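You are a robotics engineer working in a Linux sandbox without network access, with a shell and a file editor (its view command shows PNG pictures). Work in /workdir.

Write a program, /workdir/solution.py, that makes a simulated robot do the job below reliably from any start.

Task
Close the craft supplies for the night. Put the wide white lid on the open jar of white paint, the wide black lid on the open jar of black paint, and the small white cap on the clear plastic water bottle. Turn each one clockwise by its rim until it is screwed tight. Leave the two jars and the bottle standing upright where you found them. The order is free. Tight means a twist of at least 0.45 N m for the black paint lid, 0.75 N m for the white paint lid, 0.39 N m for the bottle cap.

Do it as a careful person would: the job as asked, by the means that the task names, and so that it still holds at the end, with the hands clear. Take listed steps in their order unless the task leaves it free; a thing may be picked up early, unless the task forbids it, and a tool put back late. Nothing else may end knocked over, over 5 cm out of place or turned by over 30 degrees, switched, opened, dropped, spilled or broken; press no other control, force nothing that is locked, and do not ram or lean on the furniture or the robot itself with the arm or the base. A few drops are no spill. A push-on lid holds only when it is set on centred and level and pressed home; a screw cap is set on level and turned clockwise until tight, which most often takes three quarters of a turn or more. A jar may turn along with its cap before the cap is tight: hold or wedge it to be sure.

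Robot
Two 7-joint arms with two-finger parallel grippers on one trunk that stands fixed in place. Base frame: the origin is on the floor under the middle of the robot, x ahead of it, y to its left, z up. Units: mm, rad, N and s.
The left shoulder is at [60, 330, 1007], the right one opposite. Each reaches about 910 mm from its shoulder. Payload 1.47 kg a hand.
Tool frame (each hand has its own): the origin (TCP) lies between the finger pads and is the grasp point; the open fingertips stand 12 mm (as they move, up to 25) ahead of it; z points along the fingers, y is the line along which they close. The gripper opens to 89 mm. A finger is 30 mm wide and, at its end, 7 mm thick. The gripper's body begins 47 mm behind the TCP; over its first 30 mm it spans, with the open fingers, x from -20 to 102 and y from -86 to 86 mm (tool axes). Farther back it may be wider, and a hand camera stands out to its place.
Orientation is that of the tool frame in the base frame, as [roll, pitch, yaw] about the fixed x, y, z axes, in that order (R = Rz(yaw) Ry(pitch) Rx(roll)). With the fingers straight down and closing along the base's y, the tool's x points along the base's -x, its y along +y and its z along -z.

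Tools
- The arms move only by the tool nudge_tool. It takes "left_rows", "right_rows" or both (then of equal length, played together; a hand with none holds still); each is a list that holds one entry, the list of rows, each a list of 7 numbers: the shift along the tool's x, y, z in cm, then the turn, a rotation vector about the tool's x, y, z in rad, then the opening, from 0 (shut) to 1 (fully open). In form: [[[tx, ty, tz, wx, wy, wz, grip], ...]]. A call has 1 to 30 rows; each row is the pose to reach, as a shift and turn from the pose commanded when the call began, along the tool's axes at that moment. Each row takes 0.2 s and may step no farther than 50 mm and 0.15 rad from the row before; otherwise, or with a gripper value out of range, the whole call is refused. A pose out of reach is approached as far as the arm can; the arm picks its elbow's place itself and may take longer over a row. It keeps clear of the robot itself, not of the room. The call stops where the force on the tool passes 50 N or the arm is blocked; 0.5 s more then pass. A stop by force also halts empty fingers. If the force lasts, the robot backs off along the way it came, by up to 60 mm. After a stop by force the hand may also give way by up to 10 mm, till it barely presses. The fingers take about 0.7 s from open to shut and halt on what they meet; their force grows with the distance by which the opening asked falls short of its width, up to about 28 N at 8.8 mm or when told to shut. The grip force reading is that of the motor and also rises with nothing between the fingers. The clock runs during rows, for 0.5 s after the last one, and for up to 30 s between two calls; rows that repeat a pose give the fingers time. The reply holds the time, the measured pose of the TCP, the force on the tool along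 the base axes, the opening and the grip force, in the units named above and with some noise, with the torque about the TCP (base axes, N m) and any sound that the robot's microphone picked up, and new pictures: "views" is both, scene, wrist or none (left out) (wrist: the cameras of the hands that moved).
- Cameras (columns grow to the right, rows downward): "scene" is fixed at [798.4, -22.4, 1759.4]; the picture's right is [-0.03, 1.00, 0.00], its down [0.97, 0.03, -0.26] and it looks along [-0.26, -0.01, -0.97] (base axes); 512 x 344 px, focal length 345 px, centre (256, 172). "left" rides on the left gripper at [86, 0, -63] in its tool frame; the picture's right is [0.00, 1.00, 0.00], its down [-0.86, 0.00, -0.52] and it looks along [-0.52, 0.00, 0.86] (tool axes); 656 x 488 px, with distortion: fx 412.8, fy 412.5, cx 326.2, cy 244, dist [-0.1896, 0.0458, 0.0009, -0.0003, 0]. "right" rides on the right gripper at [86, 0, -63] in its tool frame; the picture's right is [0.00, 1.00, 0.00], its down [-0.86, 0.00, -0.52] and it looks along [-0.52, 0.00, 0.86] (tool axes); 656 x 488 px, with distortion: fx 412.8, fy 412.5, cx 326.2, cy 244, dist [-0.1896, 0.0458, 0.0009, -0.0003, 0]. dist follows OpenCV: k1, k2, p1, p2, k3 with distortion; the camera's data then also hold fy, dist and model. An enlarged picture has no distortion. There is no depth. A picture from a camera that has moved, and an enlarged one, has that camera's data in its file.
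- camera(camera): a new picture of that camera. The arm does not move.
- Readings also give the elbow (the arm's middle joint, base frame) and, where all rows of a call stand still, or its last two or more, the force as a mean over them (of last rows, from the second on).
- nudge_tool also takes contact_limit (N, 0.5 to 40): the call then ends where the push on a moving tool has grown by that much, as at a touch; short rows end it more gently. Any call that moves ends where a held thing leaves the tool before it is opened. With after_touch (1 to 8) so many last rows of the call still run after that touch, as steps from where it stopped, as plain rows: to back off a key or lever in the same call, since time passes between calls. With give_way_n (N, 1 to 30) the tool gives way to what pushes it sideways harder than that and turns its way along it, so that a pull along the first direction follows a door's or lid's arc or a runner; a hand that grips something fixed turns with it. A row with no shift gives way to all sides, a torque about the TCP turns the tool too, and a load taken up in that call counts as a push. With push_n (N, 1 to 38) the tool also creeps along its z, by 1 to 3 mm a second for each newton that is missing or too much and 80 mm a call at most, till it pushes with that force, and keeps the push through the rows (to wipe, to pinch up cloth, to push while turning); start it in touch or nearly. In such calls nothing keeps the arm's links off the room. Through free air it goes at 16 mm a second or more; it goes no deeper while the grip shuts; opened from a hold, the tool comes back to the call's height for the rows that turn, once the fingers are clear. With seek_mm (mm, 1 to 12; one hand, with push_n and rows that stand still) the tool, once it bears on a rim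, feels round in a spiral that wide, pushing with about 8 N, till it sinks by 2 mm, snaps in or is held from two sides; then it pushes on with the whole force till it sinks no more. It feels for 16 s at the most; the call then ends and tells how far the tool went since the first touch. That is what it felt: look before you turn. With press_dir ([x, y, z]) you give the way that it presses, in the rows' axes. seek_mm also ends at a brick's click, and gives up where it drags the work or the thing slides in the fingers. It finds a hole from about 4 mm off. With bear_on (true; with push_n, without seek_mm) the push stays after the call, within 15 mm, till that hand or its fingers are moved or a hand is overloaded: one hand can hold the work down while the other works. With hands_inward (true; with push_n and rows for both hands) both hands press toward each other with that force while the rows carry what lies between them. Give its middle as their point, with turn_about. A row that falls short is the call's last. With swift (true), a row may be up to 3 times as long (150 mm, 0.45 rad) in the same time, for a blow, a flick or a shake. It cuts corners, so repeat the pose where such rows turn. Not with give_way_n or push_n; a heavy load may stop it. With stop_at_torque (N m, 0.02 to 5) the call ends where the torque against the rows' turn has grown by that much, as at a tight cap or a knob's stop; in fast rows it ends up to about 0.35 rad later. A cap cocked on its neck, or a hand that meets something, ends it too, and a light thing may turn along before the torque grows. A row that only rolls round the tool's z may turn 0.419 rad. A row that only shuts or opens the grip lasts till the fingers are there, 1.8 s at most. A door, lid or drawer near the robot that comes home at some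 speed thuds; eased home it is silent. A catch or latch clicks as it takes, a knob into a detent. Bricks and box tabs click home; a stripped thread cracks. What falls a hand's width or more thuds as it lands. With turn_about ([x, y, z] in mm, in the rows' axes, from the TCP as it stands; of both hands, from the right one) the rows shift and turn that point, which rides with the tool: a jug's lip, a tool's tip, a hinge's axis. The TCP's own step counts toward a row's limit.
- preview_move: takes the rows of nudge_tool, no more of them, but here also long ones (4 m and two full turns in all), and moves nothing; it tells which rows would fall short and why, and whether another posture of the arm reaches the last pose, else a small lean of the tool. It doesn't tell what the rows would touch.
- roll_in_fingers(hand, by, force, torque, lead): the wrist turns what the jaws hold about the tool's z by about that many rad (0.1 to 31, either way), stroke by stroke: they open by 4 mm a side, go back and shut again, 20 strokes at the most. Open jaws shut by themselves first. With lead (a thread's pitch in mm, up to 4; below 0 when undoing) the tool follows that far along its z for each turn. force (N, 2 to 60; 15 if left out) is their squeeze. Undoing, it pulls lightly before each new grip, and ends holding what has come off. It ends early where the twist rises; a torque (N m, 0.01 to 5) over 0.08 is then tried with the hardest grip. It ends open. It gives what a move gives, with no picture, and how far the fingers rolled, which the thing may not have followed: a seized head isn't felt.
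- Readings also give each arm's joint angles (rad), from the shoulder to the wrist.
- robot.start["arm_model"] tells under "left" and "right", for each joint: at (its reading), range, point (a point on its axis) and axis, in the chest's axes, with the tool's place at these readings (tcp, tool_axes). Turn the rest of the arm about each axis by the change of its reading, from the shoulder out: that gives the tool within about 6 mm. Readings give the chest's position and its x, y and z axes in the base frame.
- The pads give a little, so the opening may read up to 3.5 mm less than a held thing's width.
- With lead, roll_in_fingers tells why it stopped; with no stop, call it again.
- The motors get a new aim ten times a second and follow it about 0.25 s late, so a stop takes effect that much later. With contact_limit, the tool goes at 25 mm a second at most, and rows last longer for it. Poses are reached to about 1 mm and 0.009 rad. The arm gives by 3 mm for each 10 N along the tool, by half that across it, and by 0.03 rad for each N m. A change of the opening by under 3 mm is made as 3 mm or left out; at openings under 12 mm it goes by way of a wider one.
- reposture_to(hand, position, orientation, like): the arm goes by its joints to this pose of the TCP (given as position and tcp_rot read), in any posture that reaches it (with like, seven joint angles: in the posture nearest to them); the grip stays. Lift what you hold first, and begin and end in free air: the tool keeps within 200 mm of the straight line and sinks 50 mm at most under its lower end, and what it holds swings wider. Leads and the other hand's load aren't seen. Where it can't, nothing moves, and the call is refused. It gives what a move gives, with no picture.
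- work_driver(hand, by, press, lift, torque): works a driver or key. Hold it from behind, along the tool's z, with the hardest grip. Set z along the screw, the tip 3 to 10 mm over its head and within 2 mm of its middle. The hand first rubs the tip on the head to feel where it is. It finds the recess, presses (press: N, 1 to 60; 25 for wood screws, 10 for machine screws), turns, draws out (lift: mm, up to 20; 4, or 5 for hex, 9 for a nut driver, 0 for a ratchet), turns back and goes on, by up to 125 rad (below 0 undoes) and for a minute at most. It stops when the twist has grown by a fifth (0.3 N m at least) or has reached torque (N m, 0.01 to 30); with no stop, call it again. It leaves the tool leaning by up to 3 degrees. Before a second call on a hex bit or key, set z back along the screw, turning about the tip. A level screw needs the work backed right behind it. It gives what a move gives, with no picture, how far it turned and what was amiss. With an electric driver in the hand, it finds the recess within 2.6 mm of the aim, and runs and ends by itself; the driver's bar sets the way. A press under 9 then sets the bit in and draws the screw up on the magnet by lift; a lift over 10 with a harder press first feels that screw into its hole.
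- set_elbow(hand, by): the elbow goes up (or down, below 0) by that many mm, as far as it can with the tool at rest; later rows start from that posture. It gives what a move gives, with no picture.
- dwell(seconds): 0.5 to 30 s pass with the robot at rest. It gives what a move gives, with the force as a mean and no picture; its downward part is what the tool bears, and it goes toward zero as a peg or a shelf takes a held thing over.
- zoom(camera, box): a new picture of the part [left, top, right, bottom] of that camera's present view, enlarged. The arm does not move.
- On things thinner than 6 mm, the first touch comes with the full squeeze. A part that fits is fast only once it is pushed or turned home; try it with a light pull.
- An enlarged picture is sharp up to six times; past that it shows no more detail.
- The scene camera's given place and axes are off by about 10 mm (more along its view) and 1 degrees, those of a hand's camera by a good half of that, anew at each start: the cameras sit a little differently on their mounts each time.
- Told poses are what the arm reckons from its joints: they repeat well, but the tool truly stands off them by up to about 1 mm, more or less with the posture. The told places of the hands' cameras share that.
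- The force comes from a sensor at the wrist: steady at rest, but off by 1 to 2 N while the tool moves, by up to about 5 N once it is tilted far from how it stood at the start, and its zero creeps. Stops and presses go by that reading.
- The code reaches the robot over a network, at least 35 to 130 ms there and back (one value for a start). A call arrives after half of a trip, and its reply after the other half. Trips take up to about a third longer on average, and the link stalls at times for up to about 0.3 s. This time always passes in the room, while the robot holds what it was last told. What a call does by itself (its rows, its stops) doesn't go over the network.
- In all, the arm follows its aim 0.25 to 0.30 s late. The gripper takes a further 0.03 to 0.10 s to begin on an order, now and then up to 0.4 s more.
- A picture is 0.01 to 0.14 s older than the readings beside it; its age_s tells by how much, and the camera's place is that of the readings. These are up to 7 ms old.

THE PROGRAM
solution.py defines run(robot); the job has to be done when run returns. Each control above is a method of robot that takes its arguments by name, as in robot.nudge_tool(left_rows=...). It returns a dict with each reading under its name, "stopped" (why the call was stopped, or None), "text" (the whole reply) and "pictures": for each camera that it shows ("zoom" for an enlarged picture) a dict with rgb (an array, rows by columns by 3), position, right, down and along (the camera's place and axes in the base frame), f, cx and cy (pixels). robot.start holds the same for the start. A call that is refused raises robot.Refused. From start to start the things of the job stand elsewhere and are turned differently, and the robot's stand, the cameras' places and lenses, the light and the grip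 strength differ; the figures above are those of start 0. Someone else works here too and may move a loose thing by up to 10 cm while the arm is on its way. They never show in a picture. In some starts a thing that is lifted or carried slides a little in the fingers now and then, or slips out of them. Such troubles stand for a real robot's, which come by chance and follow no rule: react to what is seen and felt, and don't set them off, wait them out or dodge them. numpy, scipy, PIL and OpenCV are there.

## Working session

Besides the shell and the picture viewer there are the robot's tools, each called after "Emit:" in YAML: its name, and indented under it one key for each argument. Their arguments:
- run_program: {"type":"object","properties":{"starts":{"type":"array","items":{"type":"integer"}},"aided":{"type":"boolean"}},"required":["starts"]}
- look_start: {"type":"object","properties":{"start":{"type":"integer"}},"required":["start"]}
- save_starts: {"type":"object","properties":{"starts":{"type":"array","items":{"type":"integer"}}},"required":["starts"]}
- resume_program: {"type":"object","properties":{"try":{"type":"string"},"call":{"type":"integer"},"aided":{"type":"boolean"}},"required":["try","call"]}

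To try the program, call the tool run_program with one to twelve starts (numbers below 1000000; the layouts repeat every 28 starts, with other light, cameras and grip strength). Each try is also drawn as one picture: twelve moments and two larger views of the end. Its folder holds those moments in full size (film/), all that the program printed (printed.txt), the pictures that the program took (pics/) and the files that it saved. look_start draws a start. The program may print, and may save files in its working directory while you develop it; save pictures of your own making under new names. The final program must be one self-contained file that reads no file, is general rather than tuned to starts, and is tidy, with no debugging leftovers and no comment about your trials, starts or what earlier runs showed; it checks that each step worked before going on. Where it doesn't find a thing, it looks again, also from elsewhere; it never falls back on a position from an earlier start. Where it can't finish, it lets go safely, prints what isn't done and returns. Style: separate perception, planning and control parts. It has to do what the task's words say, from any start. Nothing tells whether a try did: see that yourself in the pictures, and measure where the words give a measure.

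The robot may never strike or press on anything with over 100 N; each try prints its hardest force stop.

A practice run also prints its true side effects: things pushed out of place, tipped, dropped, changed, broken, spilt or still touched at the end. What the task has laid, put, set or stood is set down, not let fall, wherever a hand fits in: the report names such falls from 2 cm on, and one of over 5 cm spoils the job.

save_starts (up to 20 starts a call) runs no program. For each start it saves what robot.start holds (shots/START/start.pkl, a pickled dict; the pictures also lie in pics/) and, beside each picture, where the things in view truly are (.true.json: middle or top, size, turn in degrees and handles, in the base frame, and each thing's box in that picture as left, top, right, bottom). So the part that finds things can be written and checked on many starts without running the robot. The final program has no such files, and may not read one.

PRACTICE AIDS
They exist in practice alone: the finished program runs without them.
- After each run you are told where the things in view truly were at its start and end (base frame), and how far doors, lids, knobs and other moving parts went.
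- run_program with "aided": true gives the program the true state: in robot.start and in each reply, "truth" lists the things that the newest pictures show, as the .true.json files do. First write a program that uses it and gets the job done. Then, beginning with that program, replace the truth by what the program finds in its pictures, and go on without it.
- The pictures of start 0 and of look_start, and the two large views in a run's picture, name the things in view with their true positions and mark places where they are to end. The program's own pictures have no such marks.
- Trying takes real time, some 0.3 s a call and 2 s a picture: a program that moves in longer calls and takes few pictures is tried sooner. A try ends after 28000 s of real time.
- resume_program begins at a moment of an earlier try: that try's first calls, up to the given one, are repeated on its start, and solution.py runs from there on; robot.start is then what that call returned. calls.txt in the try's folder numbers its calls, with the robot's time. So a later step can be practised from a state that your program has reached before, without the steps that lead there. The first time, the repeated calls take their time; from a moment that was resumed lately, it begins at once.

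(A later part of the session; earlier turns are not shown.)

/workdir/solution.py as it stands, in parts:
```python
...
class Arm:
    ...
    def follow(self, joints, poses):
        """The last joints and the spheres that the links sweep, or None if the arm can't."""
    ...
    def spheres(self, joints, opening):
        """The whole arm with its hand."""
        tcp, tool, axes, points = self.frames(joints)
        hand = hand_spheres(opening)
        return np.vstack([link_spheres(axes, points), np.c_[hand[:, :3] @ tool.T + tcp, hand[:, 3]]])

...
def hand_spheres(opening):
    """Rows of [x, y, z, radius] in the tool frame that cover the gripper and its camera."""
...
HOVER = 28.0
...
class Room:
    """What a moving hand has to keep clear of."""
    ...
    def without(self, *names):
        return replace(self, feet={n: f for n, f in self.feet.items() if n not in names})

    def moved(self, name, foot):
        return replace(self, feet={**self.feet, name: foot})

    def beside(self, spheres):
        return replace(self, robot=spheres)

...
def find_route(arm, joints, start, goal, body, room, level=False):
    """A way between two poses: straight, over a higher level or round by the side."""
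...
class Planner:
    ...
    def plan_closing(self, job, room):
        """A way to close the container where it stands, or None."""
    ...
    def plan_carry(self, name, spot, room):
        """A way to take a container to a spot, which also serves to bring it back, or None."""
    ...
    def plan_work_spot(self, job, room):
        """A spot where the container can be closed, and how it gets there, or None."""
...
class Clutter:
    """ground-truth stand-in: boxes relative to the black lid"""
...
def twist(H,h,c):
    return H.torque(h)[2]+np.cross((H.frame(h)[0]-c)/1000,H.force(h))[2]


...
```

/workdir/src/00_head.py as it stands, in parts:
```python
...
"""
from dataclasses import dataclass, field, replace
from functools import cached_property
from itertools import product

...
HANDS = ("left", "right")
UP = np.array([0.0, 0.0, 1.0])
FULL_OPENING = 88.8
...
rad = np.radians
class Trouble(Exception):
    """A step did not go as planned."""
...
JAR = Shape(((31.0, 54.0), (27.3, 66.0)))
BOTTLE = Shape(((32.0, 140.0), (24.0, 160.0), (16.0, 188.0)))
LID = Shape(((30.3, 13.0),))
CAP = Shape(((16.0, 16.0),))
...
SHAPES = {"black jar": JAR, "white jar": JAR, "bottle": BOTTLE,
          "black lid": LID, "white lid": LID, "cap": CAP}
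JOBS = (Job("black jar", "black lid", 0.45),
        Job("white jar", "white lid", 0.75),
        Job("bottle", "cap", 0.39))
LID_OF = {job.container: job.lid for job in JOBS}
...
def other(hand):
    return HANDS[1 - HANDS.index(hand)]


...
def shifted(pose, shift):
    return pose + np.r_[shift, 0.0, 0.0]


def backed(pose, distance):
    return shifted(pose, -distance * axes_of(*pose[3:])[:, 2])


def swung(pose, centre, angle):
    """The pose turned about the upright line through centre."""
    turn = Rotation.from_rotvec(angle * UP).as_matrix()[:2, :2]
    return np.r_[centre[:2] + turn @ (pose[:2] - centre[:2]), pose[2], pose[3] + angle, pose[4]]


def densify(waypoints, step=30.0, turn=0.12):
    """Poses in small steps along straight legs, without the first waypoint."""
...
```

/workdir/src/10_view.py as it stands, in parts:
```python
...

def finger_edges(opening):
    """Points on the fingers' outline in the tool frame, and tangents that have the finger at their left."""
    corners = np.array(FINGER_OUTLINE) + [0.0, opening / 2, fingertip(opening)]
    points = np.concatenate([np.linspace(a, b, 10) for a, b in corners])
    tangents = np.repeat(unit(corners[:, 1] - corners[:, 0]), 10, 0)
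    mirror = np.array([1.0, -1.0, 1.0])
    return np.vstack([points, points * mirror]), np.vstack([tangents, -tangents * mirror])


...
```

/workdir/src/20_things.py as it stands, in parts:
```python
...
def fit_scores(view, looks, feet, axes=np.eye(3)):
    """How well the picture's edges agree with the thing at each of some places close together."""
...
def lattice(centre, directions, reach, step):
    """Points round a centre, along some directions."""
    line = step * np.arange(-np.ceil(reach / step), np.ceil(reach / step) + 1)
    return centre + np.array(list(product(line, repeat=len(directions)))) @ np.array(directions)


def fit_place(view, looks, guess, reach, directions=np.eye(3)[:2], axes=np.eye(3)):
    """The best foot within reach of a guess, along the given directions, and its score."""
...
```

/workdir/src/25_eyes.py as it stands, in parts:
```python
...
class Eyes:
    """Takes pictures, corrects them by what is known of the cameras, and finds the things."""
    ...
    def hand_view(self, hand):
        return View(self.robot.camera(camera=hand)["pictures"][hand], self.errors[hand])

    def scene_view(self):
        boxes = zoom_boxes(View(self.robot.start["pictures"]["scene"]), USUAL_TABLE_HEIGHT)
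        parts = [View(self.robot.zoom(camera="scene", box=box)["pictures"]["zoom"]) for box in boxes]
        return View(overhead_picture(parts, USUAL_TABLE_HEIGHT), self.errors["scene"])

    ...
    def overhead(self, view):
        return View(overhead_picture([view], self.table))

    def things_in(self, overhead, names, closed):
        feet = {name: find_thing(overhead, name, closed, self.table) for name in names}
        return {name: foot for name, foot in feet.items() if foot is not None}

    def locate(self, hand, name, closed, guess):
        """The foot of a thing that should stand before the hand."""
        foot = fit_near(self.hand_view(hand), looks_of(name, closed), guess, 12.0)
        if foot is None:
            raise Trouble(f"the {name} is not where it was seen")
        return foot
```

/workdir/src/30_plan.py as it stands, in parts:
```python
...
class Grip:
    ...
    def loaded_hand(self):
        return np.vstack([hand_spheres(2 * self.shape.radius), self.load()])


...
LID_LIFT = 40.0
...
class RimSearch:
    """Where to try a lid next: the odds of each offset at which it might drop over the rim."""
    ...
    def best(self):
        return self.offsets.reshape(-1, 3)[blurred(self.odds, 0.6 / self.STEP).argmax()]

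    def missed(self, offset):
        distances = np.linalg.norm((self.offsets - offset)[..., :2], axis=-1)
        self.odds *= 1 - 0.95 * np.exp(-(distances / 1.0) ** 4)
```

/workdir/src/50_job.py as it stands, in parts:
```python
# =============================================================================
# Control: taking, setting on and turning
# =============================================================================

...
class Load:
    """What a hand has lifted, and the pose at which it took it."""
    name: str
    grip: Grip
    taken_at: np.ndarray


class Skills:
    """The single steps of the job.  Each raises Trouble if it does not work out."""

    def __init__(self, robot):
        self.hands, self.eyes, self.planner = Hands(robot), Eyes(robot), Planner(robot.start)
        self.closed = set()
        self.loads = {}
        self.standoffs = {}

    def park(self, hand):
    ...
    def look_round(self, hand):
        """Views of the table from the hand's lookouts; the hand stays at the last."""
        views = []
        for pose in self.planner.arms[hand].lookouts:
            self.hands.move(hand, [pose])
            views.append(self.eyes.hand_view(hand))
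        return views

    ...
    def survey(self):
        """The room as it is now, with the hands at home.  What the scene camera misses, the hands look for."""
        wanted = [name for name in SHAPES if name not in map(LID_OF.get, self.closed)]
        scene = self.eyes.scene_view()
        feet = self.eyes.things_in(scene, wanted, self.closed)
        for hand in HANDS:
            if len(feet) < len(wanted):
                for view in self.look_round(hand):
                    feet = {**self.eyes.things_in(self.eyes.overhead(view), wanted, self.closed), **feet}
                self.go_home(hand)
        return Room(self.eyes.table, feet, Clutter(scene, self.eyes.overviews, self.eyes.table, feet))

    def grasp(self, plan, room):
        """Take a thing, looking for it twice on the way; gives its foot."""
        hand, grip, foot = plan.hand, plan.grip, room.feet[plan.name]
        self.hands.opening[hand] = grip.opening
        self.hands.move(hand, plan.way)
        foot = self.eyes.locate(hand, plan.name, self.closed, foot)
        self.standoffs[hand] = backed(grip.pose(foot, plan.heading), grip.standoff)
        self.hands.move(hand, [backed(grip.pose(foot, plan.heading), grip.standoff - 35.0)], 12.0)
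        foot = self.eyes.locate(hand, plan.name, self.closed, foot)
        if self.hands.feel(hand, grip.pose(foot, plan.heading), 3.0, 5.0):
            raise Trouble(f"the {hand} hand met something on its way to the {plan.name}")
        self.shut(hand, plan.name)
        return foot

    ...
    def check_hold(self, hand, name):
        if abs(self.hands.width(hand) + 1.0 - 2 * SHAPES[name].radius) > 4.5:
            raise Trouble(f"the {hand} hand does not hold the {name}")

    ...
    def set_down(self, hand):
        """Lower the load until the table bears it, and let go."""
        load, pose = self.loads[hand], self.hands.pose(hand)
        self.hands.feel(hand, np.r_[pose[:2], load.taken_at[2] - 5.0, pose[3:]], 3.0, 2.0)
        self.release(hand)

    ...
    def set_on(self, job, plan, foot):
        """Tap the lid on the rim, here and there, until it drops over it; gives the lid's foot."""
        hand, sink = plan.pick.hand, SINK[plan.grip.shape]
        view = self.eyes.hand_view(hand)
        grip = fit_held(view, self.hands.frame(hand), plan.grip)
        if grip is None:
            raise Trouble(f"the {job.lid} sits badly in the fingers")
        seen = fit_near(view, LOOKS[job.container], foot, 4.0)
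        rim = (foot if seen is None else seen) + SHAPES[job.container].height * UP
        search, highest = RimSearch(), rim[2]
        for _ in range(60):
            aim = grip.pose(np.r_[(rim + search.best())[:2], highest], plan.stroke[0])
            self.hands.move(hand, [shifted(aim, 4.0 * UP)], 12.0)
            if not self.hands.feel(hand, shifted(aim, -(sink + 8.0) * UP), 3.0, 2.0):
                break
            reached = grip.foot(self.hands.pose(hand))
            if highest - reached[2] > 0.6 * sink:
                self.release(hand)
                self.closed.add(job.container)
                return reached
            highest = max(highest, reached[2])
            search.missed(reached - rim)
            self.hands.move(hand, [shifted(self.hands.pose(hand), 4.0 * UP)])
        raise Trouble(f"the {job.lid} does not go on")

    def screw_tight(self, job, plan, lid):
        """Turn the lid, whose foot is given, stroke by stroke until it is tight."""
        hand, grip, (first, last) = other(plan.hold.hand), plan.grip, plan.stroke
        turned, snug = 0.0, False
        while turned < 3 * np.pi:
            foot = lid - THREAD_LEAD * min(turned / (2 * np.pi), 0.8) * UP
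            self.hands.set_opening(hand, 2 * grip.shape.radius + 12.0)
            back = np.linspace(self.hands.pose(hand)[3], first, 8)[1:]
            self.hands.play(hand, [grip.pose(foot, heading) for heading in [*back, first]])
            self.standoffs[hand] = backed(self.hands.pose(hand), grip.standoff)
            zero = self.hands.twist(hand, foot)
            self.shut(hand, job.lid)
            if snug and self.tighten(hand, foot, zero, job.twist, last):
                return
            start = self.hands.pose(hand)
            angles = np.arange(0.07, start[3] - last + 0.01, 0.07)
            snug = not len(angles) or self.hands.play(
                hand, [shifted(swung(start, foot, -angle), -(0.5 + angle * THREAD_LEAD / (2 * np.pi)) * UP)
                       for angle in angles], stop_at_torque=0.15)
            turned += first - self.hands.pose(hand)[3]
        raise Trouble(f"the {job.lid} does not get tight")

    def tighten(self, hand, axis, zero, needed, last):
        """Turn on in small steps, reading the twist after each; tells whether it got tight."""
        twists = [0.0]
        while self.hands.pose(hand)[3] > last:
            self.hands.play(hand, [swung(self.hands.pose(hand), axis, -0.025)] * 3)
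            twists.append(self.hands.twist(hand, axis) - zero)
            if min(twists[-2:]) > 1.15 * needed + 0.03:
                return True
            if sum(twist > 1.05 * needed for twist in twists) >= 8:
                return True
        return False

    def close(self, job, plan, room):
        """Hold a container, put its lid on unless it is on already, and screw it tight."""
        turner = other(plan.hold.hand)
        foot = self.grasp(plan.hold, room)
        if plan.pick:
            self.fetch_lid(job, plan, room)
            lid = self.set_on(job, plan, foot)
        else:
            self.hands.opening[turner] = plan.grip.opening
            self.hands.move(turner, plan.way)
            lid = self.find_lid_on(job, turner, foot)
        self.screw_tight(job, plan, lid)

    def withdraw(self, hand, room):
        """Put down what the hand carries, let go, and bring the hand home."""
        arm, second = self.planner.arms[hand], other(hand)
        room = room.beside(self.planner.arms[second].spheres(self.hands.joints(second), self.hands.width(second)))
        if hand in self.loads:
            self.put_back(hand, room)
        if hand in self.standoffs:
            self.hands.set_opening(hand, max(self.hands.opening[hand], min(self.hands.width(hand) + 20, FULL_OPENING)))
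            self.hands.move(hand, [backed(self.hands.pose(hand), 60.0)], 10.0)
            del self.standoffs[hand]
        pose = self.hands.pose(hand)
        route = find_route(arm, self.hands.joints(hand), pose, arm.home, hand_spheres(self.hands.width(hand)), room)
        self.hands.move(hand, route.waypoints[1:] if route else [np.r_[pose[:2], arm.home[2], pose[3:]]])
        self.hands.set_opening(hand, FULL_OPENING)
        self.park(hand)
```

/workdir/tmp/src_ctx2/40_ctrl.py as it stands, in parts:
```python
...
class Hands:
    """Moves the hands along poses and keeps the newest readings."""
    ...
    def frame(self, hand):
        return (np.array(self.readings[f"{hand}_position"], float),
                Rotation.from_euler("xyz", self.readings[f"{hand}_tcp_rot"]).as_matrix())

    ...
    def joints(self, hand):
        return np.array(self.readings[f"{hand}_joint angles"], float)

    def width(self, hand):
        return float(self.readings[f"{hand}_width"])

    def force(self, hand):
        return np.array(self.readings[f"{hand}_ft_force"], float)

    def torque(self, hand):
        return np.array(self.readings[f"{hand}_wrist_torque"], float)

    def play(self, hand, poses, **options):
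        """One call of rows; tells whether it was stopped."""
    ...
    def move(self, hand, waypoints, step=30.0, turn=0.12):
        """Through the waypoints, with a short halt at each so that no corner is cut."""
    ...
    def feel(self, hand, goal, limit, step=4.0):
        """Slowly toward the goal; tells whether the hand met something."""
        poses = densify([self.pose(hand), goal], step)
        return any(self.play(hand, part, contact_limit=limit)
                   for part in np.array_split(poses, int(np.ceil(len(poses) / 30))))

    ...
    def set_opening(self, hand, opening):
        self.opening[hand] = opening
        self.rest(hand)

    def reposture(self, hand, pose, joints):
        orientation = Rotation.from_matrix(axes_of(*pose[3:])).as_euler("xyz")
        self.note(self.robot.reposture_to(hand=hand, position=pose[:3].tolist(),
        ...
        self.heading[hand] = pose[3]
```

```bash
cd /workdir && cat > src/50_skills.py <<'EOF'
# =============================================================================
# Control: the single steps
# =============================================================================

SINK = {LID: 6.0, CAP: 9.3}
THREAD_LEAD = 3.5


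@dataclass
class Load:
    """What a hand has lifted, and the pose at which it took it."""
    name: str
    grip: Grip
    taken_at: np.ndarray


class Skills:
    """The single steps of the job.  Each raises Trouble if it does not work out."""

    def __init__(self, robot):
        self.hands, self.eyes, self.planner = Hands(robot), Eyes(robot), Planner(robot.start)
        self.closed = set()
        self.loads = {}
        self.around = {}

    # Looking

    def look_round(self, hand):
        """Views of the table from the hand's lookouts; the hand stays at the last."""
        views = []
        for pose in self.planner.arms[hand].lookouts:
            self.hands.move(hand, [pose])
            views.append(self.eyes.hand_view(hand))
        return views

    def calibrate(self):
        views, finger_shots = {}, {}
        for hand in HANDS:
            views[hand] = self.look_round(hand)
            wide = brightest_of(views[hand]), self.hands.frame(hand), self.hands.width(hand)
            self.hands.set_opening(hand, 36.0)
            finger_shots[hand] = [wide, (self.eyes.hand_view(hand), self.hands.frame(hand), self.hands.width(hand))]
            self.park(hand)
        self.eyes.calibrate(views, finger_shots)

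    def survey(self):
        """The room as it is now, with the hands at home.  What the scene camera misses, the hands look for."""
        wanted = [name for name in SHAPES if name not in map(LID_OF.get, self.closed)]
        scene = self.eyes.scene_view()
        feet = self.eyes.things_in(scene, wanted, self.closed)
        for hand in HANDS:
            if len(feet) < len(wanted):
                for view in self.look_round(hand):
                    feet = {**self.eyes.things_in(self.eyes.overhead(view), wanted, self.closed), **feet}
                self.park(hand)
        return Room(self.eyes.table, feet, Clutter(scene, self.eyes.overviews, self.eyes.table, feet))

    # Taking and leaving

    def grasp(self, plan, room):
        """Take a thing, looking for it twice on the way; gives its foot."""
        hand, name, grip = plan.hand, plan.name, plan.grip
        self.hands.opening[hand] = grip.opening
        self.hands.move(hand, plan.way)
        foot = self.eyes.locate(hand, name, self.closed, room.feet[name])
        self.around[hand] = grip, foot
        self.hands.move(hand, [backed(grip.pose(foot, plan.heading), grip.standoff - 35.0)], 12.0)
        foot = self.eyes.locate(hand, name, self.closed, foot)
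        if self.hands.feel(hand, grip.pose(foot, plan.heading), 3.0, 5.0):
            raise Trouble(f"the {hand} hand met something on its way to the {name}")
        self.hands.set_opening(hand, 0.0)
        self.check_hold(hand, name)
        return foot

    def holds(self, hand, name):
        return abs(self.hands.width(hand) + 1.0 - 2 * SHAPES[name].radius) < 4.5

    def check_hold(self, hand, name):
        if not self.holds(hand, name):
            raise Trouble(f"the {hand} hand does not hold the {name}")

    def lift_along(self, plan, way, step):
        """Lift what was just grasped straight up to the way's start, and follow the way."""
        hand, start = plan.hand, self.hands.pose(plan.hand)
        self.loads[hand] = Load(plan.name, plan.grip, start)
        del self.around[hand]
        self.hands.move(hand, [np.r_[start[:2], way[0][2], start[3:]], *way[1:]], step, step / 200)
        self.check_hold(hand, plan.name)

    def set_down(self, hand):
        """Lower the load until the table bears it, and let go."""
        pose = self.hands.pose(hand)
        self.hands.feel(hand, np.r_[pose[:2], self.loads[hand].taken_at[2] - 6.0, pose[3:]], 3.0, 2.0)
        self.release(hand)

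    def release(self, hand):
        grip = self.loads.pop(hand).grip
        self.around[hand] = grip, grip.foot(self.hands.pose(hand))
        self.hands.set_opening(hand, grip.opening)

    def put_back(self, hand, room):
        """Return the load to where it was taken, if it is still in the fingers."""
        load = self.loads[hand]
        if not self.holds(hand, load.name):
            return self.release(hand)
        low = load.name in LID_OF
        pose = shifted(self.hands.pose(hand), (0.0 if low else HOVER) * UP)
        above = np.r_[load.taken_at[:2], pose[2] if low else load.taken_at[2] + LID_LIFT, load.taken_at[3:]]
        route = find_route(self.planner.arms[hand], self.hands.joints(hand), pose, above,
                           load.grip.loaded_hand(), room.without(load.name), level=low)
        over = [pose] if low else [pose, np.r_[above[:2], max(above[2], pose[2]), above[3:]]]
        self.hands.move(hand, route.waypoints if route else over, 12.0, 0.06)
        self.set_down(hand)

    def withdraw(self, hand, room):
        """Put down what the hand carries, let go, and bring the hand home."""
        arms, second = self.planner.arms, other(hand)
        room = room.beside(arms[second].spheres(self.hands.joints(second), self.hands.width(second)))
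        if hand in self.loads:
            self.put_back(hand, room)
        if hand in self.around:
            grip, foot = self.around.pop(hand)
            self.hands.set_opening(hand, grip.opening)
            self.hands.move(hand, [backed(grip.pose(foot, self.hands.pose(hand)[3]), grip.standoff)], 10.0)
        pose, home = self.hands.pose(hand), arms[hand].home
        if np.linalg.norm((pose - home)[:3]) > 10.0:
            route = find_route(arms[hand], self.hands.joints(hand), pose, home,
                               hand_spheres(self.hands.width(hand)), room)
            self.hands.move(hand, route.waypoints[1:] if route else [np.r_[pose[:2], home[2], pose[3:]]])
            self.park(hand)

    def park(self, hand):
        arm = self.planner.arms[hand]
        self.hands.reposture(hand, arm.home, arm.home_joints)
        self.hands.set_opening(hand, FULL_OPENING)

    # Closing

    def close(self, job, plan, room):
        """Hold a container, put its lid on unless it is on already, and screw it tight."""
        turner = other(plan.hold.hand)
        foot = self.grasp(plan.hold, room)
        if plan.pick:
            self.grasp(plan.pick, room)
            self.lift_along(plan.pick, plan.way, 20.0)
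            lid = self.set_on(job, plan, foot)
        else:
            self.hands.opening[turner] = plan.grip.opening
            self.hands.move(turner, plan.way)
            seated = foot + (SHAPES[job.container].height - SINK[plan.grip.shape] - 1.0) * UP
            lid = self.eyes.locate(turner, job.lid, (), seated)
            self.around[turner] = plan.grip, lid
            if self.hands.feel(turner, plan.grip.pose(lid, plan.stroke[0]), 3.0):
                raise Trouble(f"the {turner} hand met something on its way to the {job.lid}")
        self.screw_tight(job, plan, lid)

    def set_on(self, job, plan, foot):
        """Tap the lid on the rim, here and there, until it drops over it; gives the lid's foot."""
        hand, sink = plan.pick.hand, SINK[plan.grip.shape]
        view = self.eyes.hand_view(hand)
        grip = fit_held(view, self.hands.frame(hand), plan.grip)
        if grip is None:
            raise Trouble(f"the {job.lid} sits badly in the fingers")
        seen = fit_near(view, LOOKS[job.container], foot, 4.0)
        rim = (foot if seen is None else seen) + SHAPES[job.container].height * UP
        search, highest = RimSearch(), rim[2]
        for _ in range(60):
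            aim = grip.pose(np.r_[(rim + search.best())[:2], highest], plan.stroke[0])
            self.hands.move(hand, [shifted(aim, 4.0 * UP)], 12.0)
            if not self.hands.feel(hand, shifted(aim, -(sink + 8.0) * UP), 3.0, 2.0):
                break
            reached = grip.foot(self.hands.pose(hand))
            if highest - reached[2] > 0.6 * sink:
                self.release(hand)
                self.closed.add(job.container)
                return reached
            highest = max(highest, reached[2])
            search.missed(reached - rim)
            self.hands.move(hand, [shifted(self.hands.pose(hand), 4.0 * UP)])
        raise Trouble(f"the {job.lid} does not go on")

    def screw_tight(self, job, plan, lid):
        """Turn the lid, whose foot is given, stroke by stroke until it is tight."""
        hand, grip, (first, last) = other(plan.hold.hand), plan.grip, plan.stroke
        turned, snug = 0.0, False
        while turned < 3 * np.pi:
            foot = lid - THREAD_LEAD * min(turned / (2 * np.pi), 0.8) * UP
            self.around[hand] = grip, foot
            self.hands.set_opening(hand, 2 * grip.shape.radius + 12.0)
            back = densify([self.hands.pose(hand), grip.pose(foot, first)], turn=0.13)[:, 3]
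            self.hands.play(hand, [grip.pose(foot, heading) for heading in [*back, first]])
            zero = self.hands.twist(hand, foot)
            self.hands.set_opening(hand, 0.0)
            self.check_hold(hand, job.lid)
            if snug and self.tighten(hand, foot, zero, job.twist, last):
                return
            snug = not snug and self.stroke(hand, foot, first - last)
            turned += first - self.hands.pose(hand)[3]
        raise Trouble(f"the {job.lid} does not get tight")

    def stroke(self, hand, axis, sweep):
        """Turn clockwise with a light push, following the thread; tells whether the twist rose."""
        start, angles = self.hands.pose(hand), np.linspace(0, sweep, int(sweep / 0.07) + 2)[1:]
        return self.hands.play(hand, [shifted(swung(start, axis, -angle), -(0.5 + THREAD_LEAD * angle / (2 * np.pi)) * UP)
                                      for angle in angles], stop_at_torque=0.15)

    def tighten(self, hand, axis, zero, needed, last):
        """Turn on in small steps, reading the twist after each; tells whether it got tight."""
        twists = [0.0]
        while self.hands.pose(hand)[3] > last:
            self.hands.play(hand, [swung(self.hands.pose(hand), axis, -0.025)] * 3)
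            twists.append(self.hands.twist(hand, axis) - zero)
            if min(twists[-2:]) > 1.15 * needed + 0.03 or sum(twist > 1.05 * needed for twist in twists) >= 8:
                return True
        return False
EOF
rm src/50_job.py
cat > src/60_job.py <<'EOF'
# =============================================================================
# The job
# =============================================================================

class Work:
    """Looks, does the next step that can be done, clears the hands, and looks again."""
    PATIENCE = 6

    def __init__(self, robot):
        self.robot, self.skills = robot, Skills(robot)
        self.planner = self.skills.planner
        self.room = None
        self.tight = set()
        self.away = {}
        self.failures = Counter()

    def do(self):
        for hand in HANDS:
            self.skills.park(hand)
        self.skills.calibrate()
        for _ in range(30):
            self.room = self.skills.survey()
            choice = self.choose()
            if choice is None:
                return
            name, first_out, step = choice
            try:
                step()
            except (Trouble, self.robot.Refused) as trouble:
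                print(f"Trying again, because {trouble}.")
                self.failures[name] += 1
            for hand in (first_out, other(first_out)):
                self.skills.withdraw(hand, self.room)

    def choose(self):
        """The container, the hand that has to leave it first, and the step; or None."""
        for self.room.clutter.tallest in reversed(Clutter.LEVELS):
            choice = next(self.possible_steps(), None)
            if choice:
                return choice
        return None

    def possible_steps(self):
        """The best first: finish what is begun, work in place before carrying, and the jars before the bottle."""
        room, closed = self.room, self.skills.closed
        jobs = [job for job in JOBS if job.container not in self.tight and job.container in room.feet
                and (job.lid in room.feet or job.container in closed) and self.failures[job.container] < self.PATIENCE]
        yield from self.returns(name for name in self.away if name not in [job.container for job in jobs])
        for group in ([job for job in jobs if job.container in self.away],
                      *([job for job in jobs if job.container not in self.away and SHAPES[job.container] == shape]
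                        for shape in (JAR, BOTTLE))):
            for job in group:
                plan = self.planner.plan_closing(job, room)
                if plan:
                    yield job.container, other(plan.hold.hand), partial(self.close, job, plan)
            for job in group:
                plan = self.planner.plan_work_spot(job, room)
                if plan:
                    yield job.container, plan.pick.hand, partial(self.carry, plan)

    def returns(self, names):
        for name in names:
            place, turned = self.away[name]
            if name in self.room.feet and self.failures[name] < 2 * self.PATIENCE:
                plan = self.planner.plan_carry(name, place, rad([0, 10, -10]) - turned, self.room)
                if plan:
                    yield name, plan.pick.hand, partial(self.bring_back, plan)

    def close(self, job, plan):
        try:
            self.skills.close(job, plan, self.room)
        finally:
            if job.container in self.skills.closed:
                self.room = self.room.without(job.lid)
        self.tight.add(job.container)

    def carry(self, plan):
        """Take a container to a spot, and keep its first place and its turn in mind."""
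        pick, hands = plan.pick, self.skills.hands
        foot = self.skills.grasp(pick, self.room)
        place, turned = self.away.get(pick.name, (np.r_[foot[:2], self.room.table], 0.0))
        try:
            self.skills.lift_along(pick, plan.way, 10.0)
            self.skills.set_down(pick.hand)
        finally:
            pose = hands.pose(pick.hand)
            if not self.skills.holds(pick.hand, pick.name):
                turned += pose[3] - pick.heading
                self.room = self.room.moved(pick.name, np.r_[pick.grip.foot(pose)[:2], self.room.table])
            self.away[pick.name] = place, turned

    def bring_back(self, plan):
        self.carry(plan)
        del self.away[plan.pick.name]

    def left_undone(self):
        return ([f"the {job.lid} is not screwed tight" for job in JOBS if job.container not in self.tight]
                + [f"the {name} is not back in its place" for name in self.away])


def run(robot):
    work = Work(robot)
    try:
        work.do()
    except (Trouble, robot.Refused) as trouble:
        print(f"Giving up, because {trouble}.")
    undone = work.left_undone()
    print("Not done: " + "; ".join(undone) + "." if undone else "All three lids are screwed tight.")
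EOF
python3 - <<'EOF'
p='/workdir/src/00_head.py'; s=open(p).read()
s=s.replace("from dataclasses import dataclass, field, replace\nfrom functools import cached_property\n","from collections import Counter\nfrom copy import copy\nfrom dataclasses import dataclass, field, replace\nfrom functools import cached_property, partial\n")
open(p,'w').write(s)
p='/workdir/src/10_view.py'; s=open(p).read()
s=s.replace('''def finger_edges(opening):''','''def brightest_of(views):
    """The last view with each pixel at its brightest, which leaves only the fingers dark."""
    merged = copy(views[-1])
    merged.grey = np.max([view.grey for view in views], 0)
    return merged


def finger_edges(opening):''')
open(p,'w').write(s)
p='/workdir/src/40_ctrl.py'; s=open(p).read()
s=s.replace("# Control\n","# Control: moving the hands\n")
s=s.replace('''    def force(self, hand):
        return np.array(self.readings[f"{hand}_ft_force"], float)

    def torque(self, hand):
        return np.array(self.readings[f"{hand}_wrist_torque"], float)
''','''    def twist(self, hand, axis):
        """The torque on the hand about an upright line; it is positive while the hand turns something clockwise."""
        lever = (self.frame(hand)[0] - axis) / 1000
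        return float(self.readings[f"{hand}_wrist_torque"][2] + np.cross(lever, self.readings[f"{hand}_ft_force"])[2])
''')
open(p,'w').write(s)
EOF
cat > dev/hook.py <<'EOF'


# ---- development hooks -------------------------------------------------------
import pickle, time, traceback
np.set_printoptions(precision=1, suppress=True, linewidth=220)
NAMES={'white paint jar':'white jar','black paint jar':'black jar','water bottle':'bottle','white paint lid':'white lid','black paint lid':'black lid','bottle cap':'cap'}
G={'n':0,'truth':{},'calls':0}
def T(): return 'c%d t%.0f'%(G['calls'],G['H'].readings['time_s'])
def true(name):
    t=G['truth'].get(name); return t and 'TRUE %s yaw %s tilt %s z %s'%(t['centre'][:2],t['yaw'],t['tilt'],t['foot_top_z'])
def tfoot(name):
    t=G['truth'].get(name); return np.array([*t['centre'][:2],t['foot_top_z'][0]]) if t else np.full(3,np.nan)
class Spy:
    def __init__(s,r): s.r=r; s.start=r.start; s.Refused=r.Refused
    def __getattr__(s,k):
        f=getattr(s.r,k)
        def g(**a):
            rep=f(**a); G['calls']+=1
            if rep.get('pictures'): G['pic']=list(rep['pictures'].values())[0]
            if rep.get('truth'):
                tr=rep['truth']['things'] if isinstance(rep['truth'],dict) else rep['truth']
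                if rep.get('pictures'): G['truth']={NAMES[t['name']]:t for t in tr if t['name'] in NAMES} if k=='camera' else {**G['truth'],**{NAMES[t['name']]:t for t in tr if t['name'] in NAMES}}
            snd=[v for kk,v in rep.items() if 'sound' in kk and v]
            if snd: print('   SOUND',snd,T())
            if rep.get('stopped') and 'contact_limit' not in a and 'stop_at_torque' not in a: print('   STOP',rep['stopped'],T())
            return rep
        return g
def wrapm(cls,name,after=None,before=None):
    f=getattr(cls,name)
    def g(self,*a,**k):
        t=time.time()
        if before: before(self,*a)
        r=f(self,*a,**k); G['dt']=time.time()-t
        if after: after(self,r,*a)
        return r
    setattr(cls,name,g)
def keep(tag,**k):
    G['n']+=1; p={kk:v for kk,v in G['pic'].items()}; pickle.dump(dict(pic=p,errors=G['E'].errors,table=G['E'].table,truth=G['truth'],**k),open('%02d_%s.pkl'%(G['n'],tag),'wb'))
def init_hook(self,r,robot): G['H'],G['E'],G['S']=self.hands,self.eyes,self
wrapm(Skills,'__init__',init_hook)
wrapm(Eyes,'calibrate',lambda s,r,*a:print('calibrated table %.1f'%s.table,s.errors['left'][:3],s.errors['right'][:3],T()))
def survey_hook(s,r):
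    print('survey',{n:(np.round(f[:2]).tolist(),round(float(np.linalg.norm((f-tfoot(n))[:2])),1)) for n,f in r.feet.items()},T())
    G['n']+=1; pickle.dump(dict(table=r.table,feet=r.feet,clutter=r.clutter.__dict__,closed=set(s.closed),scene=G['scene'],errors=s.eyes.errors),open('%02d_survey.pkl'%G['n'],'wb'))
wrapm(Skills,'survey',survey_hook)
_op=overhead_picture
def overhead_picture(views,table):
    p=_op(views,table)
    if len(views)>1: G['scene']={**p,'rgb':p['rgb'].round().astype(np.uint8)}
    return p
def choose_hook(s,r):
    if r:
        p=r[2].args[-1]; d=np.degrees
        if isinstance(p,Closing): print('== close',r[0],'hold',p.hold.hand,'%.0f t%.0f'%(d(p.hold.heading),d(p.hold.grip.tilt)),'lean %.0f'%(d(p.grip.tilt)-90),'stroke',d(p.stroke),'pick',p.pick and '%.0f'%d(p.pick.heading),end='')
        else: print('==',r[2].func.__name__,r[0],p.pick.hand,'t%.0f'%d(p.pick.grip.tilt),d([p.pick.heading,p.heading]),'to',p.spot[:2],'lift %.0f'%(p.way[0][2]-p.pick.grip.pose(p.spot,0)[2]),len(p.way),end='')
        print(' tallest',s.room.clutter.tallest,'plan %.1fs'%G['dt'])
wrapm(Work,'choose',choose_hook)
_fn=fit_near
def fit_near(view,looks,guess,reach):
    f=_fn(view,looks,guess,reach); G['score']=np.nan if f is None else fit_scores(view,looks,lattice(f,np.eye(3),1.,.25)).max(); G['seen']=f; G['guess']=guess
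    if f is None: keep('notfound',guess=guess,reach=reach)
    return f
wrapm(Eyes,'locate',lambda s,r,h,n,c,g:print('  locate',n,r,'moved',r-g,'err',r-tfoot(n),'score %.2f'%G['score']))
wrapm(Skills,'grasp',lambda s,r,p,room:print('  grasped',p.name,'w',s.hands.width(p.hand),'gf',s.hands.readings[p.hand+'_grip_force'],'F',s.hands.readings[p.hand+'_ft_force'],T()))
_fh=fit_held
def fit_held(view,frame,grip):
    g=_fh(view,frame,grip); S=G['S']; h,l=list(S.loads.items())[0]
    keep('hover',frame=frame,hand=h,name=l.name,grip=(grip.height,grip.tilt,grip.point),taken_at=l.taken_at)
    G['held']=g; G['nominal']=grip; G['taken']=l.taken_at; G['pecks']=[]
    print('  held',l.name,g and (np.array(g.point)-grip.point,'pitch %.1f'%np.degrees(g.tilt-grip.tilt)),true(l.name),T())
    return g
wrapm(RimSearch,'missed',lambda s,r,o:G['pecks'].append(o))
def set_on_hook(s,r,job,plan,foot):
    hh=SHAPES[job.container].height*UP; pose=s.hands.pose(plan.pick.hand); seen=G['seen']
    print('  SETON',job.lid,'pecks',len(G['pecks'])+1,'vs seen',r-hh-seen if seen is not None else None,'score %.2f'%G['score'],'nominal vs holder',G['nominal'].foot(pose)-hh-foot,'z by pick %.1f'%(pose[2]-G['taken'][2]-hh[2]),'heading %.0f'%np.degrees(plan.stroke[0]),np.array(G['pecks'])[:,2] if G['pecks'] else '',T())
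wrapm(Skills,'set_on',set_on_hook)
wrapm(Hands,'twist',lambda s,r,h,a:G.setdefault('tw',[]).append(r))
wrapm(Skills,'stroke',lambda s,r,h,a,sw:G.setdefault('strokes',[]).append((round(s.hands.readings[h+'_wrist_torque'][2]-G['tw'][-1],2),s.hands.readings[h+'_ft_force'][2],int(r))))
def tighten_hook(s,r,h,axis,zero,needed,last):
    print('  strokes',G.pop('strokes',None)); print('  TIGHTEN',r,'needed',needed,'zero %.2f'%zero,' '.join('%.2f'%(t-zero) for t in G['tw']),'F',s.hands.readings[h+'_ft_force'],T())
wrapm(Skills,'tighten',tighten_hook,lambda s,*a:G.update(tw=[]))
wrapm(Skills,'set_down',lambda s,r,h:print('  set down',s.around[h][1],T()))
_run=run
def run(robot):
    t=time.time()
    try: _run(Spy(robot))
    except Exception: traceback.print_exc(file=__import__('sys').stdout)
    print('END',T(),'real %.0f'%(time.time()-t))
EOF
cat > build.sh <<'EOF'
#!/bin/bash
# build.sh [dev]: concatenates src/*.py into solution.py
cd /workdir
python3 - "$@" <<'PY'
import glob,sys
parts=[open(f).read().strip('\n') for f in sorted(glob.glob('src/*.py'))]
s='\n\n\n'.join(parts)+'\n'
for extra in sys.argv[1:]: s+=open('dev/%s.py'%('hook' if extra=='dev' else extra)).read()
open('solution.py','w').write(s); compile(s,'solution.py','exec'); print(len(s.splitlines()),'lines')
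PY
EOF
chmod +x build.sh && ./build.sh dev && python3 - <<'EOF'
import pickle,numpy as np
ns={}; exec(open('/workdir/solution.py').read(),ns)
P=ns['Planner'](pickle.load(open('/workdir/shots/0/start.pkl','rb')))
for h in ns['HANDS']:
    a=P.arms[h]; print(a.shoulder,[np.round(l,1) for l in a.lookouts]); r=a.follow(a.home_joints,ns['densify']([a.home,*a.lookouts])); print(r and r[0])
EOF
```

```text
1599 lines
[  60.2  330.  1006.9] [array([ 560.2,  250. , 1076.9,   -0.2,    0.4]), array([ 520.2,  170. , 1076.9,   -0.9,    0.5]), array([ 400.2,  300. , 1076.9,   -1. ,    0.6])]
[ 0.9 -1.5 -1.   2.6 -0.5  0.9 -0.7]
[  60.  -330.  1006.9] [array([ 560. , -250. , 1076.9,    0.2,    0.4]), array([ 520. , -170. , 1076.9,    0.9,    0.5]), array([ 400. , -300. , 1076.9,    1. ,    0.6])]
[ 0.9 -1.5 -1.   2.6 -0.4  0.9 -0.7]
```

Emit:
run_program:
  starts: [3]
  aided: true

```text
start 3: the program ran to its end; ended at 972 s after 684 calls; force stops 0; side effects: none; picture: runs/014_start3/film.png
truly, at the start (base frame, mm): white paint jar middle [498.0, -23.0, 793.0], turned 171.0 degrees; black paint jar middle [564.0, -205.0, 793.0], turned -12.0 degrees; water bottle middle [683.0, -3.0, 854.0], turned 141.0 degrees; black paint lid middle [480.0, -120.0, 766.0], turned -90.0 degrees; white paint lid middle [480.0, 220.0, 766.0], turned -90.0 degrees
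truly, at the end (base frame, mm): white paint jar middle [500.0, -24.0, 793.0], turned 170.0 degrees; black paint jar middle [565.0, -205.0, 793.0], turned -13.0 degrees; water bottle middle [683.0, -2.0, 854.0], turned 141.0 degrees; black paint lid middle [565.0, -205.0, 823.0], turned 73.0 degrees
truly, parts that move: loaded glue stick slides from 0 (shut) to 126 (open) mm: 0 at the start, 0 to 0 on the way, 0 at the end; glue gun trigger turns from 0 (shut) to 17 (open) degrees: -0 at the start, -0 to -0 on the way, -0 at the end
2.0, -1.0] c324 t470
  locate white lid [479.3 220.5 758.6] moved [ 0.6  0.4 -1. ] err [-0.7  0.5 -1.4] score 0.38
  locate white lid [479.  219.4 758.2] moved [-0.3 -1.1 -0.4] err [-1.  -0.6 -1.8] score 0.27
  grasped white lid w 60.1 gf 28.2 F [0.0, 0.6, 3.0] c330 t480
  held white lid (array([-0.8, -0. ,  1.5]), 'pitch -1.0') TRUE [498.0, -23.0] yaw -93.0 tilt 0 z [853.0, 866.0] c332 t485
  SETON white lid pecks 14 vs seen [ 1. -3. -8.] score 0.29 nominal vs holder [-0.2  0.2 -6.9] z by pick -6.6 heading 88 [-1.1 -0.9 -1.2 -1.1 -0.9 -1.2 -1.  -1.9 -1.3 -1.1 -1.2 -1.1 -1.1] c374 t538
  strokes [(0.04, 3.1, 0), (0.07, 3.8, 0), (0.07, 3.9, 0), (0.08, 3.4, 0), (0.07, 3.4, 0), (0.07, 1.6, 0), (0.13, 3.8, 0), (-0.31, 0.2, 1)]
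  TIGHTEN True needed 0.75 zero 0.02 0.36 0.41 0.47 0.57 0.62 0.70 0.76 0.80 0.92 0.97 F [2.4, -1.1, 0.0] c419 t617
survey {'black jar': ([564.0, -205.0], 1.4), 'white jar': ([498.0, -24.0], 1.9), 'bottle': ([682.0, -3.0], 1.0), 'cap': ([618.0, -81.0], 1.8)} c434 t640
== close bottle hold left -85 t10 lean 20 stroke [ -97.5 -132.5] pick -81 tallest 50.0 plan 0.1s
  locate bottle [682.9  -3.1 758.8] moved [ 0.9 -0.2 -0.9] err [-0.1 -0.1 -1.2] score 0.54
  locate bottle [682.9  -3.6 759. ] moved [-0.  -0.4  0.2] err [-0.1 -0.6 -1. ] score 0.45
  grasped bottle w 59.6 gf 27.8 F [0.6, 0.2, 0.2] c440 t651
  locate cap [618.5 -79.7 759.5] moved [ 0.2  0.9 -0.1] err [-1.5  0.3 -0.5] score 0.40
  locate cap [618.2 -79.4 759.8] moved [-0.2  0.3  0.3] err [-1.8  0.6 -0.2] score 0.30
  grasped cap w 31.5 gf 27.5 F [0.2, 0.4, -0.1] c446 t661
  held cap (array([ 3.4, -0. , -3.1]), 'pitch 2.0') TRUE [681.0, -4.0] yaw -107.0 tilt 1 z [976.0, 992.0] c448 t666
  SETON cap pecks 59 vs seen [ 0.5 -5.4 -4.7] score 0.24 nominal vs holder [ 1.1  1.6 -8.8] z by pick -9.5 heading -97 [5.2 5.  5.  5.3 5.3 5.1 5.1 5.3 5.3 5.2 5.3 5.2 5.1 5.4 5.2 5.3 5.  5.2 5.3 5.1 5.1 5.  5.1 5.1 5.2 5.  5.3 5.1 5.3 5.2 5.  5.  5.1 5.2 5.  5.2 5.2 5.2 4.9 5.1 5.  5.1 5.  4.7 5.  5.2 5.2 5.  5.  5.2 5.1 5.2 5.1 5.3
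 5.2 5.3 5.2 5. ] c625 t880
  strokes [(-0.01, -0.6, 0), (-0.03, -0.3, 0), (-0.01, 1.9, 0), (-0.01, -0.1, 0), (0.01, 1.7, 0), (0.0, 2.0, 0), (0.04, 0.8, 0), (-0.23, -0.1, 1)]
  TIGHTEN True needed 0.39 zero 0.00 0.22 0.23 0.30 0.33 0.37 0.40 0.44 0.47 0.52 0.52 F [-3.0, 0.9, -0.6] c670 t951
survey {'black jar': ([564.0, -205.0], 1.4), 'white jar': ([498.0, -24.0], 2.0), 'bottle': ([682.0, -2.0], 1.0)} c684 t972
All three lids are screwed tight.
END c684 t972 real 1026
```

```bash
cd /workdir && head -22 runs/014_start3/printed.txt | cut -c1-260; ls runs/014_start3 runs/014_start3/pics | head -40; ls -la --time-style=full-iso runs/014_start3/pics | awk '{print $7,$9}' | sed -n '4p;$p'
```

```text
calibrated table 759.7 [ 3.2 -2.2  6. ] [ 2.5 -3.2  4.3] c28 t33
survey {'black jar': ([563.0, -205.0], 0.9), 'white jar': ([497.0, -23.0], 0.7), 'bottle': ([682.0, -3.0], 1.0), 'black lid': ([479.0, -120.0], 1.2), 'white lid': ([479.0, 220.0], 1.3), 'cap': ([618.0, -81.0], 1.8)} c32 t33
== close black jar hold right 85 t23 lean 20 stroke [102.5  67.5] pick 43 tallest 50.0 plan 0.3s
  locate black jar [ 563.8 -204.2  759.5] moved [ 0.7  1.1 -0.1] err [-0.2  0.8 -0.5] score 0.57
  locate black jar [ 563.7 -204.5  759.6] moved [-0.1 -0.3  0.1] err [-0.3  0.5 -0.4] score 0.55
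  grasped black jar w 61.1 gf 27.8 F [0.3, 1.7, -0.9] c38 t51
  locate black lid [ 479.6 -119.1  759.1] moved [ 0.8  0.9 -0.5] err [-0.4  0.9 -0.9] score 0.58
  locate black lid [ 479.6 -119.4  758.8] moved [-0.1 -0.3 -0.3] err [-0.4  0.6 -1.2] score 0.55
  grasped black lid w 60.1 gf 27.9 F [-0.2, 0.9, 2.9] c44 t61
  held black lid (array([-4.6,  0. ,  4.3]), 'pitch -1.0') TRUE [563.0, -204.0] yaw -30.0 tilt 0 z [854.0, 867.0] c46 t66
Trying again, because the black lid does not go on.
  set down [ 480.  -119.9  759.6] c230 t310
survey {'black jar': ([563.0, -205.0], 0.9), 'white jar': ([497.0, -23.0], 0.7), 'bottle': ([682.0, -3.0], 1.0), 'black lid': ([479.0, -120.0], 1.2), 'white lid': ([479.0, 220.0], 1.5), 'cap': ([618.0, -80.0], 1.8)} c244 t330
== close black jar hold right 85 t23 lean 20 stroke [102.5  67.5] pick 43 tallest 50.0 plan 0.3s
  locate black jar [ 563.8 -204.4  759.5] moved [ 0.6  1.  -0.1] err [-0.2  0.6 -0.5] score 0.56
  locate black jar [ 564.  -204.3  759.7] moved [0.2 0.1 0.1] err [-0.   0.7 -0.3] score 0.55
  grasped black jar w 61.1 gf 27.7 F [0.4, 1.5, -0.9] c250 t343
  locate black lid [ 479.7 -118.9  759.2] moved [ 0.9  1.2 -0.4] err [-0.3  1.1 -0.8] score 0.57
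  locate black lid [ 479.3 -119.3  758.9] moved [-0.4 -0.5 -0.3] err [-0.7  0.7 -1.1] score 0.55
  grasped black lid w 60.1 gf 28.4 F [0.1, 0.2, 0.3] c256 t353
  held black lid (array([ 1.1,  0. , -0.5]), 'pitch 1.0') TRUE [563.0, -206.0] yaw -30.0 tilt 0 z [854.0, 868.0] c258 t358
  SETON black lid pecks 1 vs seen [ 0.5  0.5 -6.6] score 0.39 nominal vs holder [ 0.6 -0.7 -7.2] z by pick -6.9 heading 102  c261 t364
runs/014_start3:
01_survey.pkl
02_hover.pkl
03_survey.pkl
04_hover.pkl
05_survey.pkl
06_hover.pkl
07_survey.pkl
08_hover.pkl
09_survey.pkl
calls.txt
film
film.png
pics
printed.txt
solution.py

runs/014_start3/pics:
000_left.json
000_left.png
000_right.json
000_right.png
000_scene.json
000_scene.png
007_left.json
007_left.png
010_left.json
010_left.png
012_left.json
012_left.png
014_left.json
014_left.png
019_right.json
019_right.png
022_right.json
022_right.png
024_right.json
024_right.png
026_right.json
026_right.png
00:00:00.000000000 000_left.json
00:00:00.000000000 741_zoom.png
```

View /workdir/runs/014_start3/film.png

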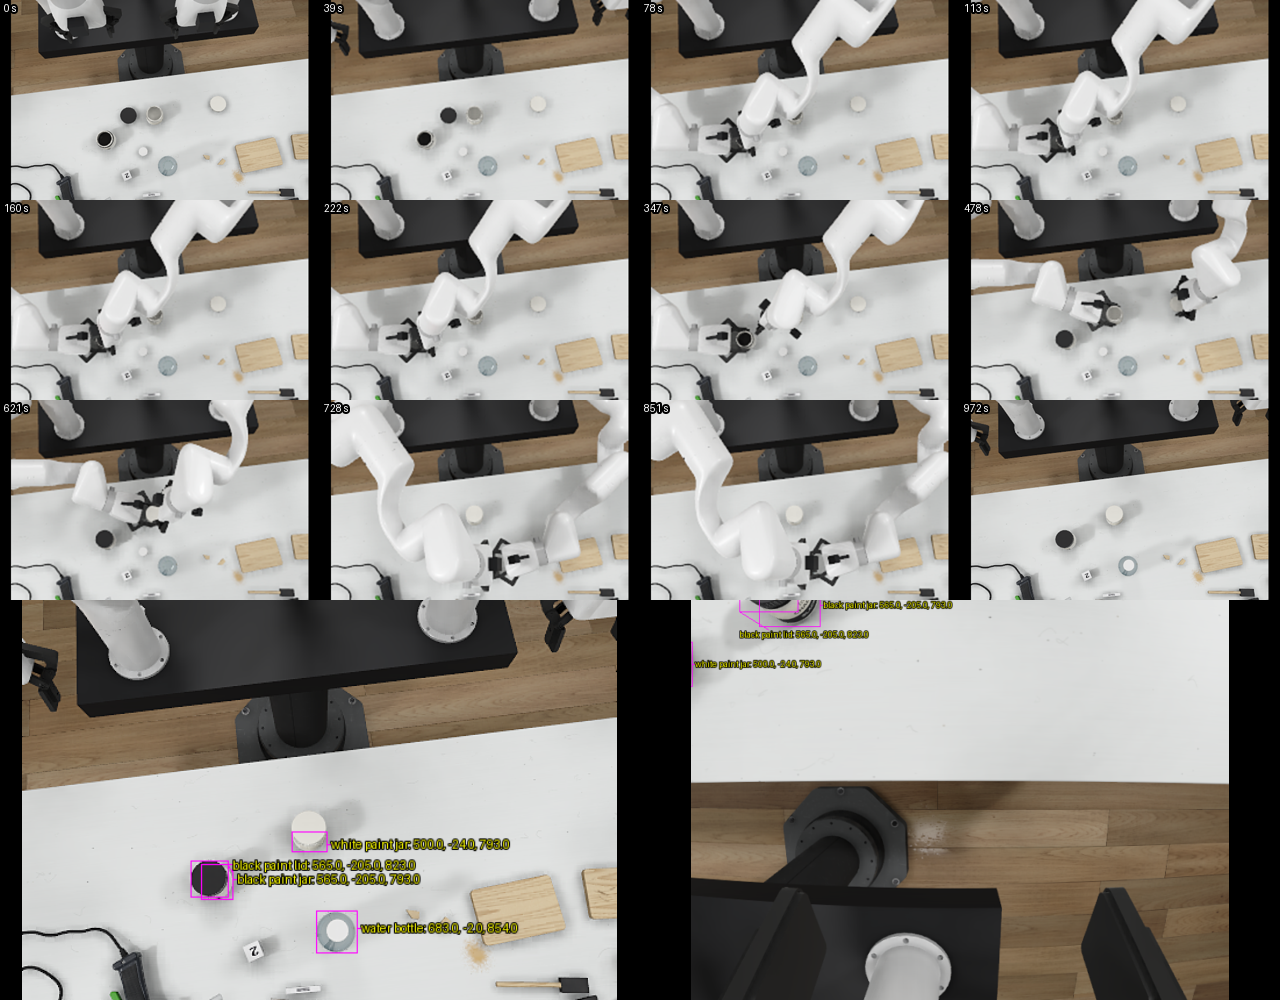

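```bash
cd /workdir && python3 - <<'EOF'
p='src/50_skills.py'; s=open(p).read()
old=s[s.index("        view = self.eyes.hand_view(hand)\n        grip = fit_held"):s.index("        search, highest = RimSearch()")]
new='''        view = self.eyes.hand_view(hand)
        fit_held(view, self.hands.frame(hand), plan.grip)
        grip = plan.grip
        foot = np.r_[foot[:2], grip.foot(self.loads[hand].taken_at)[2]]
        G['seen'], G['score'] = fit_place(view, LOOKS[job.container], foot, 4.0)
        rim = foot + SHAPES[job.container].height * UP
'''
s=s.replace(old,new); open(p,'w').write(s)
p='dev/hook.py'; s=open(p).read()
s=s.replace("""'vs seen',r-hh-seen if seen is not None else None,'score %.2f'%G['score'],'nominal vs holder',G['nominal'].foot(pose)-hh-foot,'z by pick %.1f'%(pose[2]-G['taken'][2]-hh[2]),'heading %.0f'%np.degrees(plan.stroke[0]),np.array(G['pecks'])[:,2] if G['pecks'] else '',T())""",
"""'vs seen',B@(r-seen)[:2],'score %.2f'%G['score'],'vs holder',B@(r-foot)[:2],'z by pick %.1f'%(pose[2]-G['taken'][2]-hh[2]),'miss z %.1f'%np.median(np.array(G['pecks'])[:,2]) if G['pecks'] else '',T())""")
s=s.replace("seen=G['seen']\n","seen=G['seen']; a=plan.stroke[0]; B=np.array([[np.cos(a),np.sin(a)],[-np.sin(a),np.cos(a)]])\n")
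s=s.replace("""wrapm(Eyes,'locate',lambda s,r,h,n,c,g:print('  locate',n,r,'moved',r-g,'err',r-tfoot(n),'score %.2f'%G['score']))""","""wrapm(Eyes,'locate',lambda s,r,h,n,c,g:print('  locate',n,'moved',r-g,'err',r-tfoot(n),'score %.2f'%G['score']))""")
s+='''
_la=Skills.lift_along
def lift_along(self,plan,way,step):
    v=self.eyes.hand_view(plan.hand); g=plan.grip
    keep('taken',frame=self.hands.frame(plan.hand),hand=plan.hand,name=plan.name,grip=(g.height,g.tilt,g.point),pose=self.hands.pose(plan.hand))
    _la(self,plan,way,step)
    if plan.name in LID_OF:
        v=self.eyes.hand_view(plan.hand); keep('carried',frame=self.hands.frame(plan.hand),hand=plan.hand,name=plan.name,grip=(g.height,g.tilt,g.point),pose=self.hands.pose(plan.hand))
        print('  carried',g.foot(self.hands.pose(plan.hand)),true(plan.name))
Skills.lift_along=lift_along
'''
s=s.replace("""'pitch %.1f'%np.degrees(g.tilt-grip.tilt)),true(l.name),T())""","""'pitch %.1f'%np.degrees(g.tilt-grip.tilt)),'expect',grip.foot(S.hands.pose(h)),true(l.name),T())""")
open(p,'w').write(s)
EOF
./build.sh dev
```

```text
1609 lines
```

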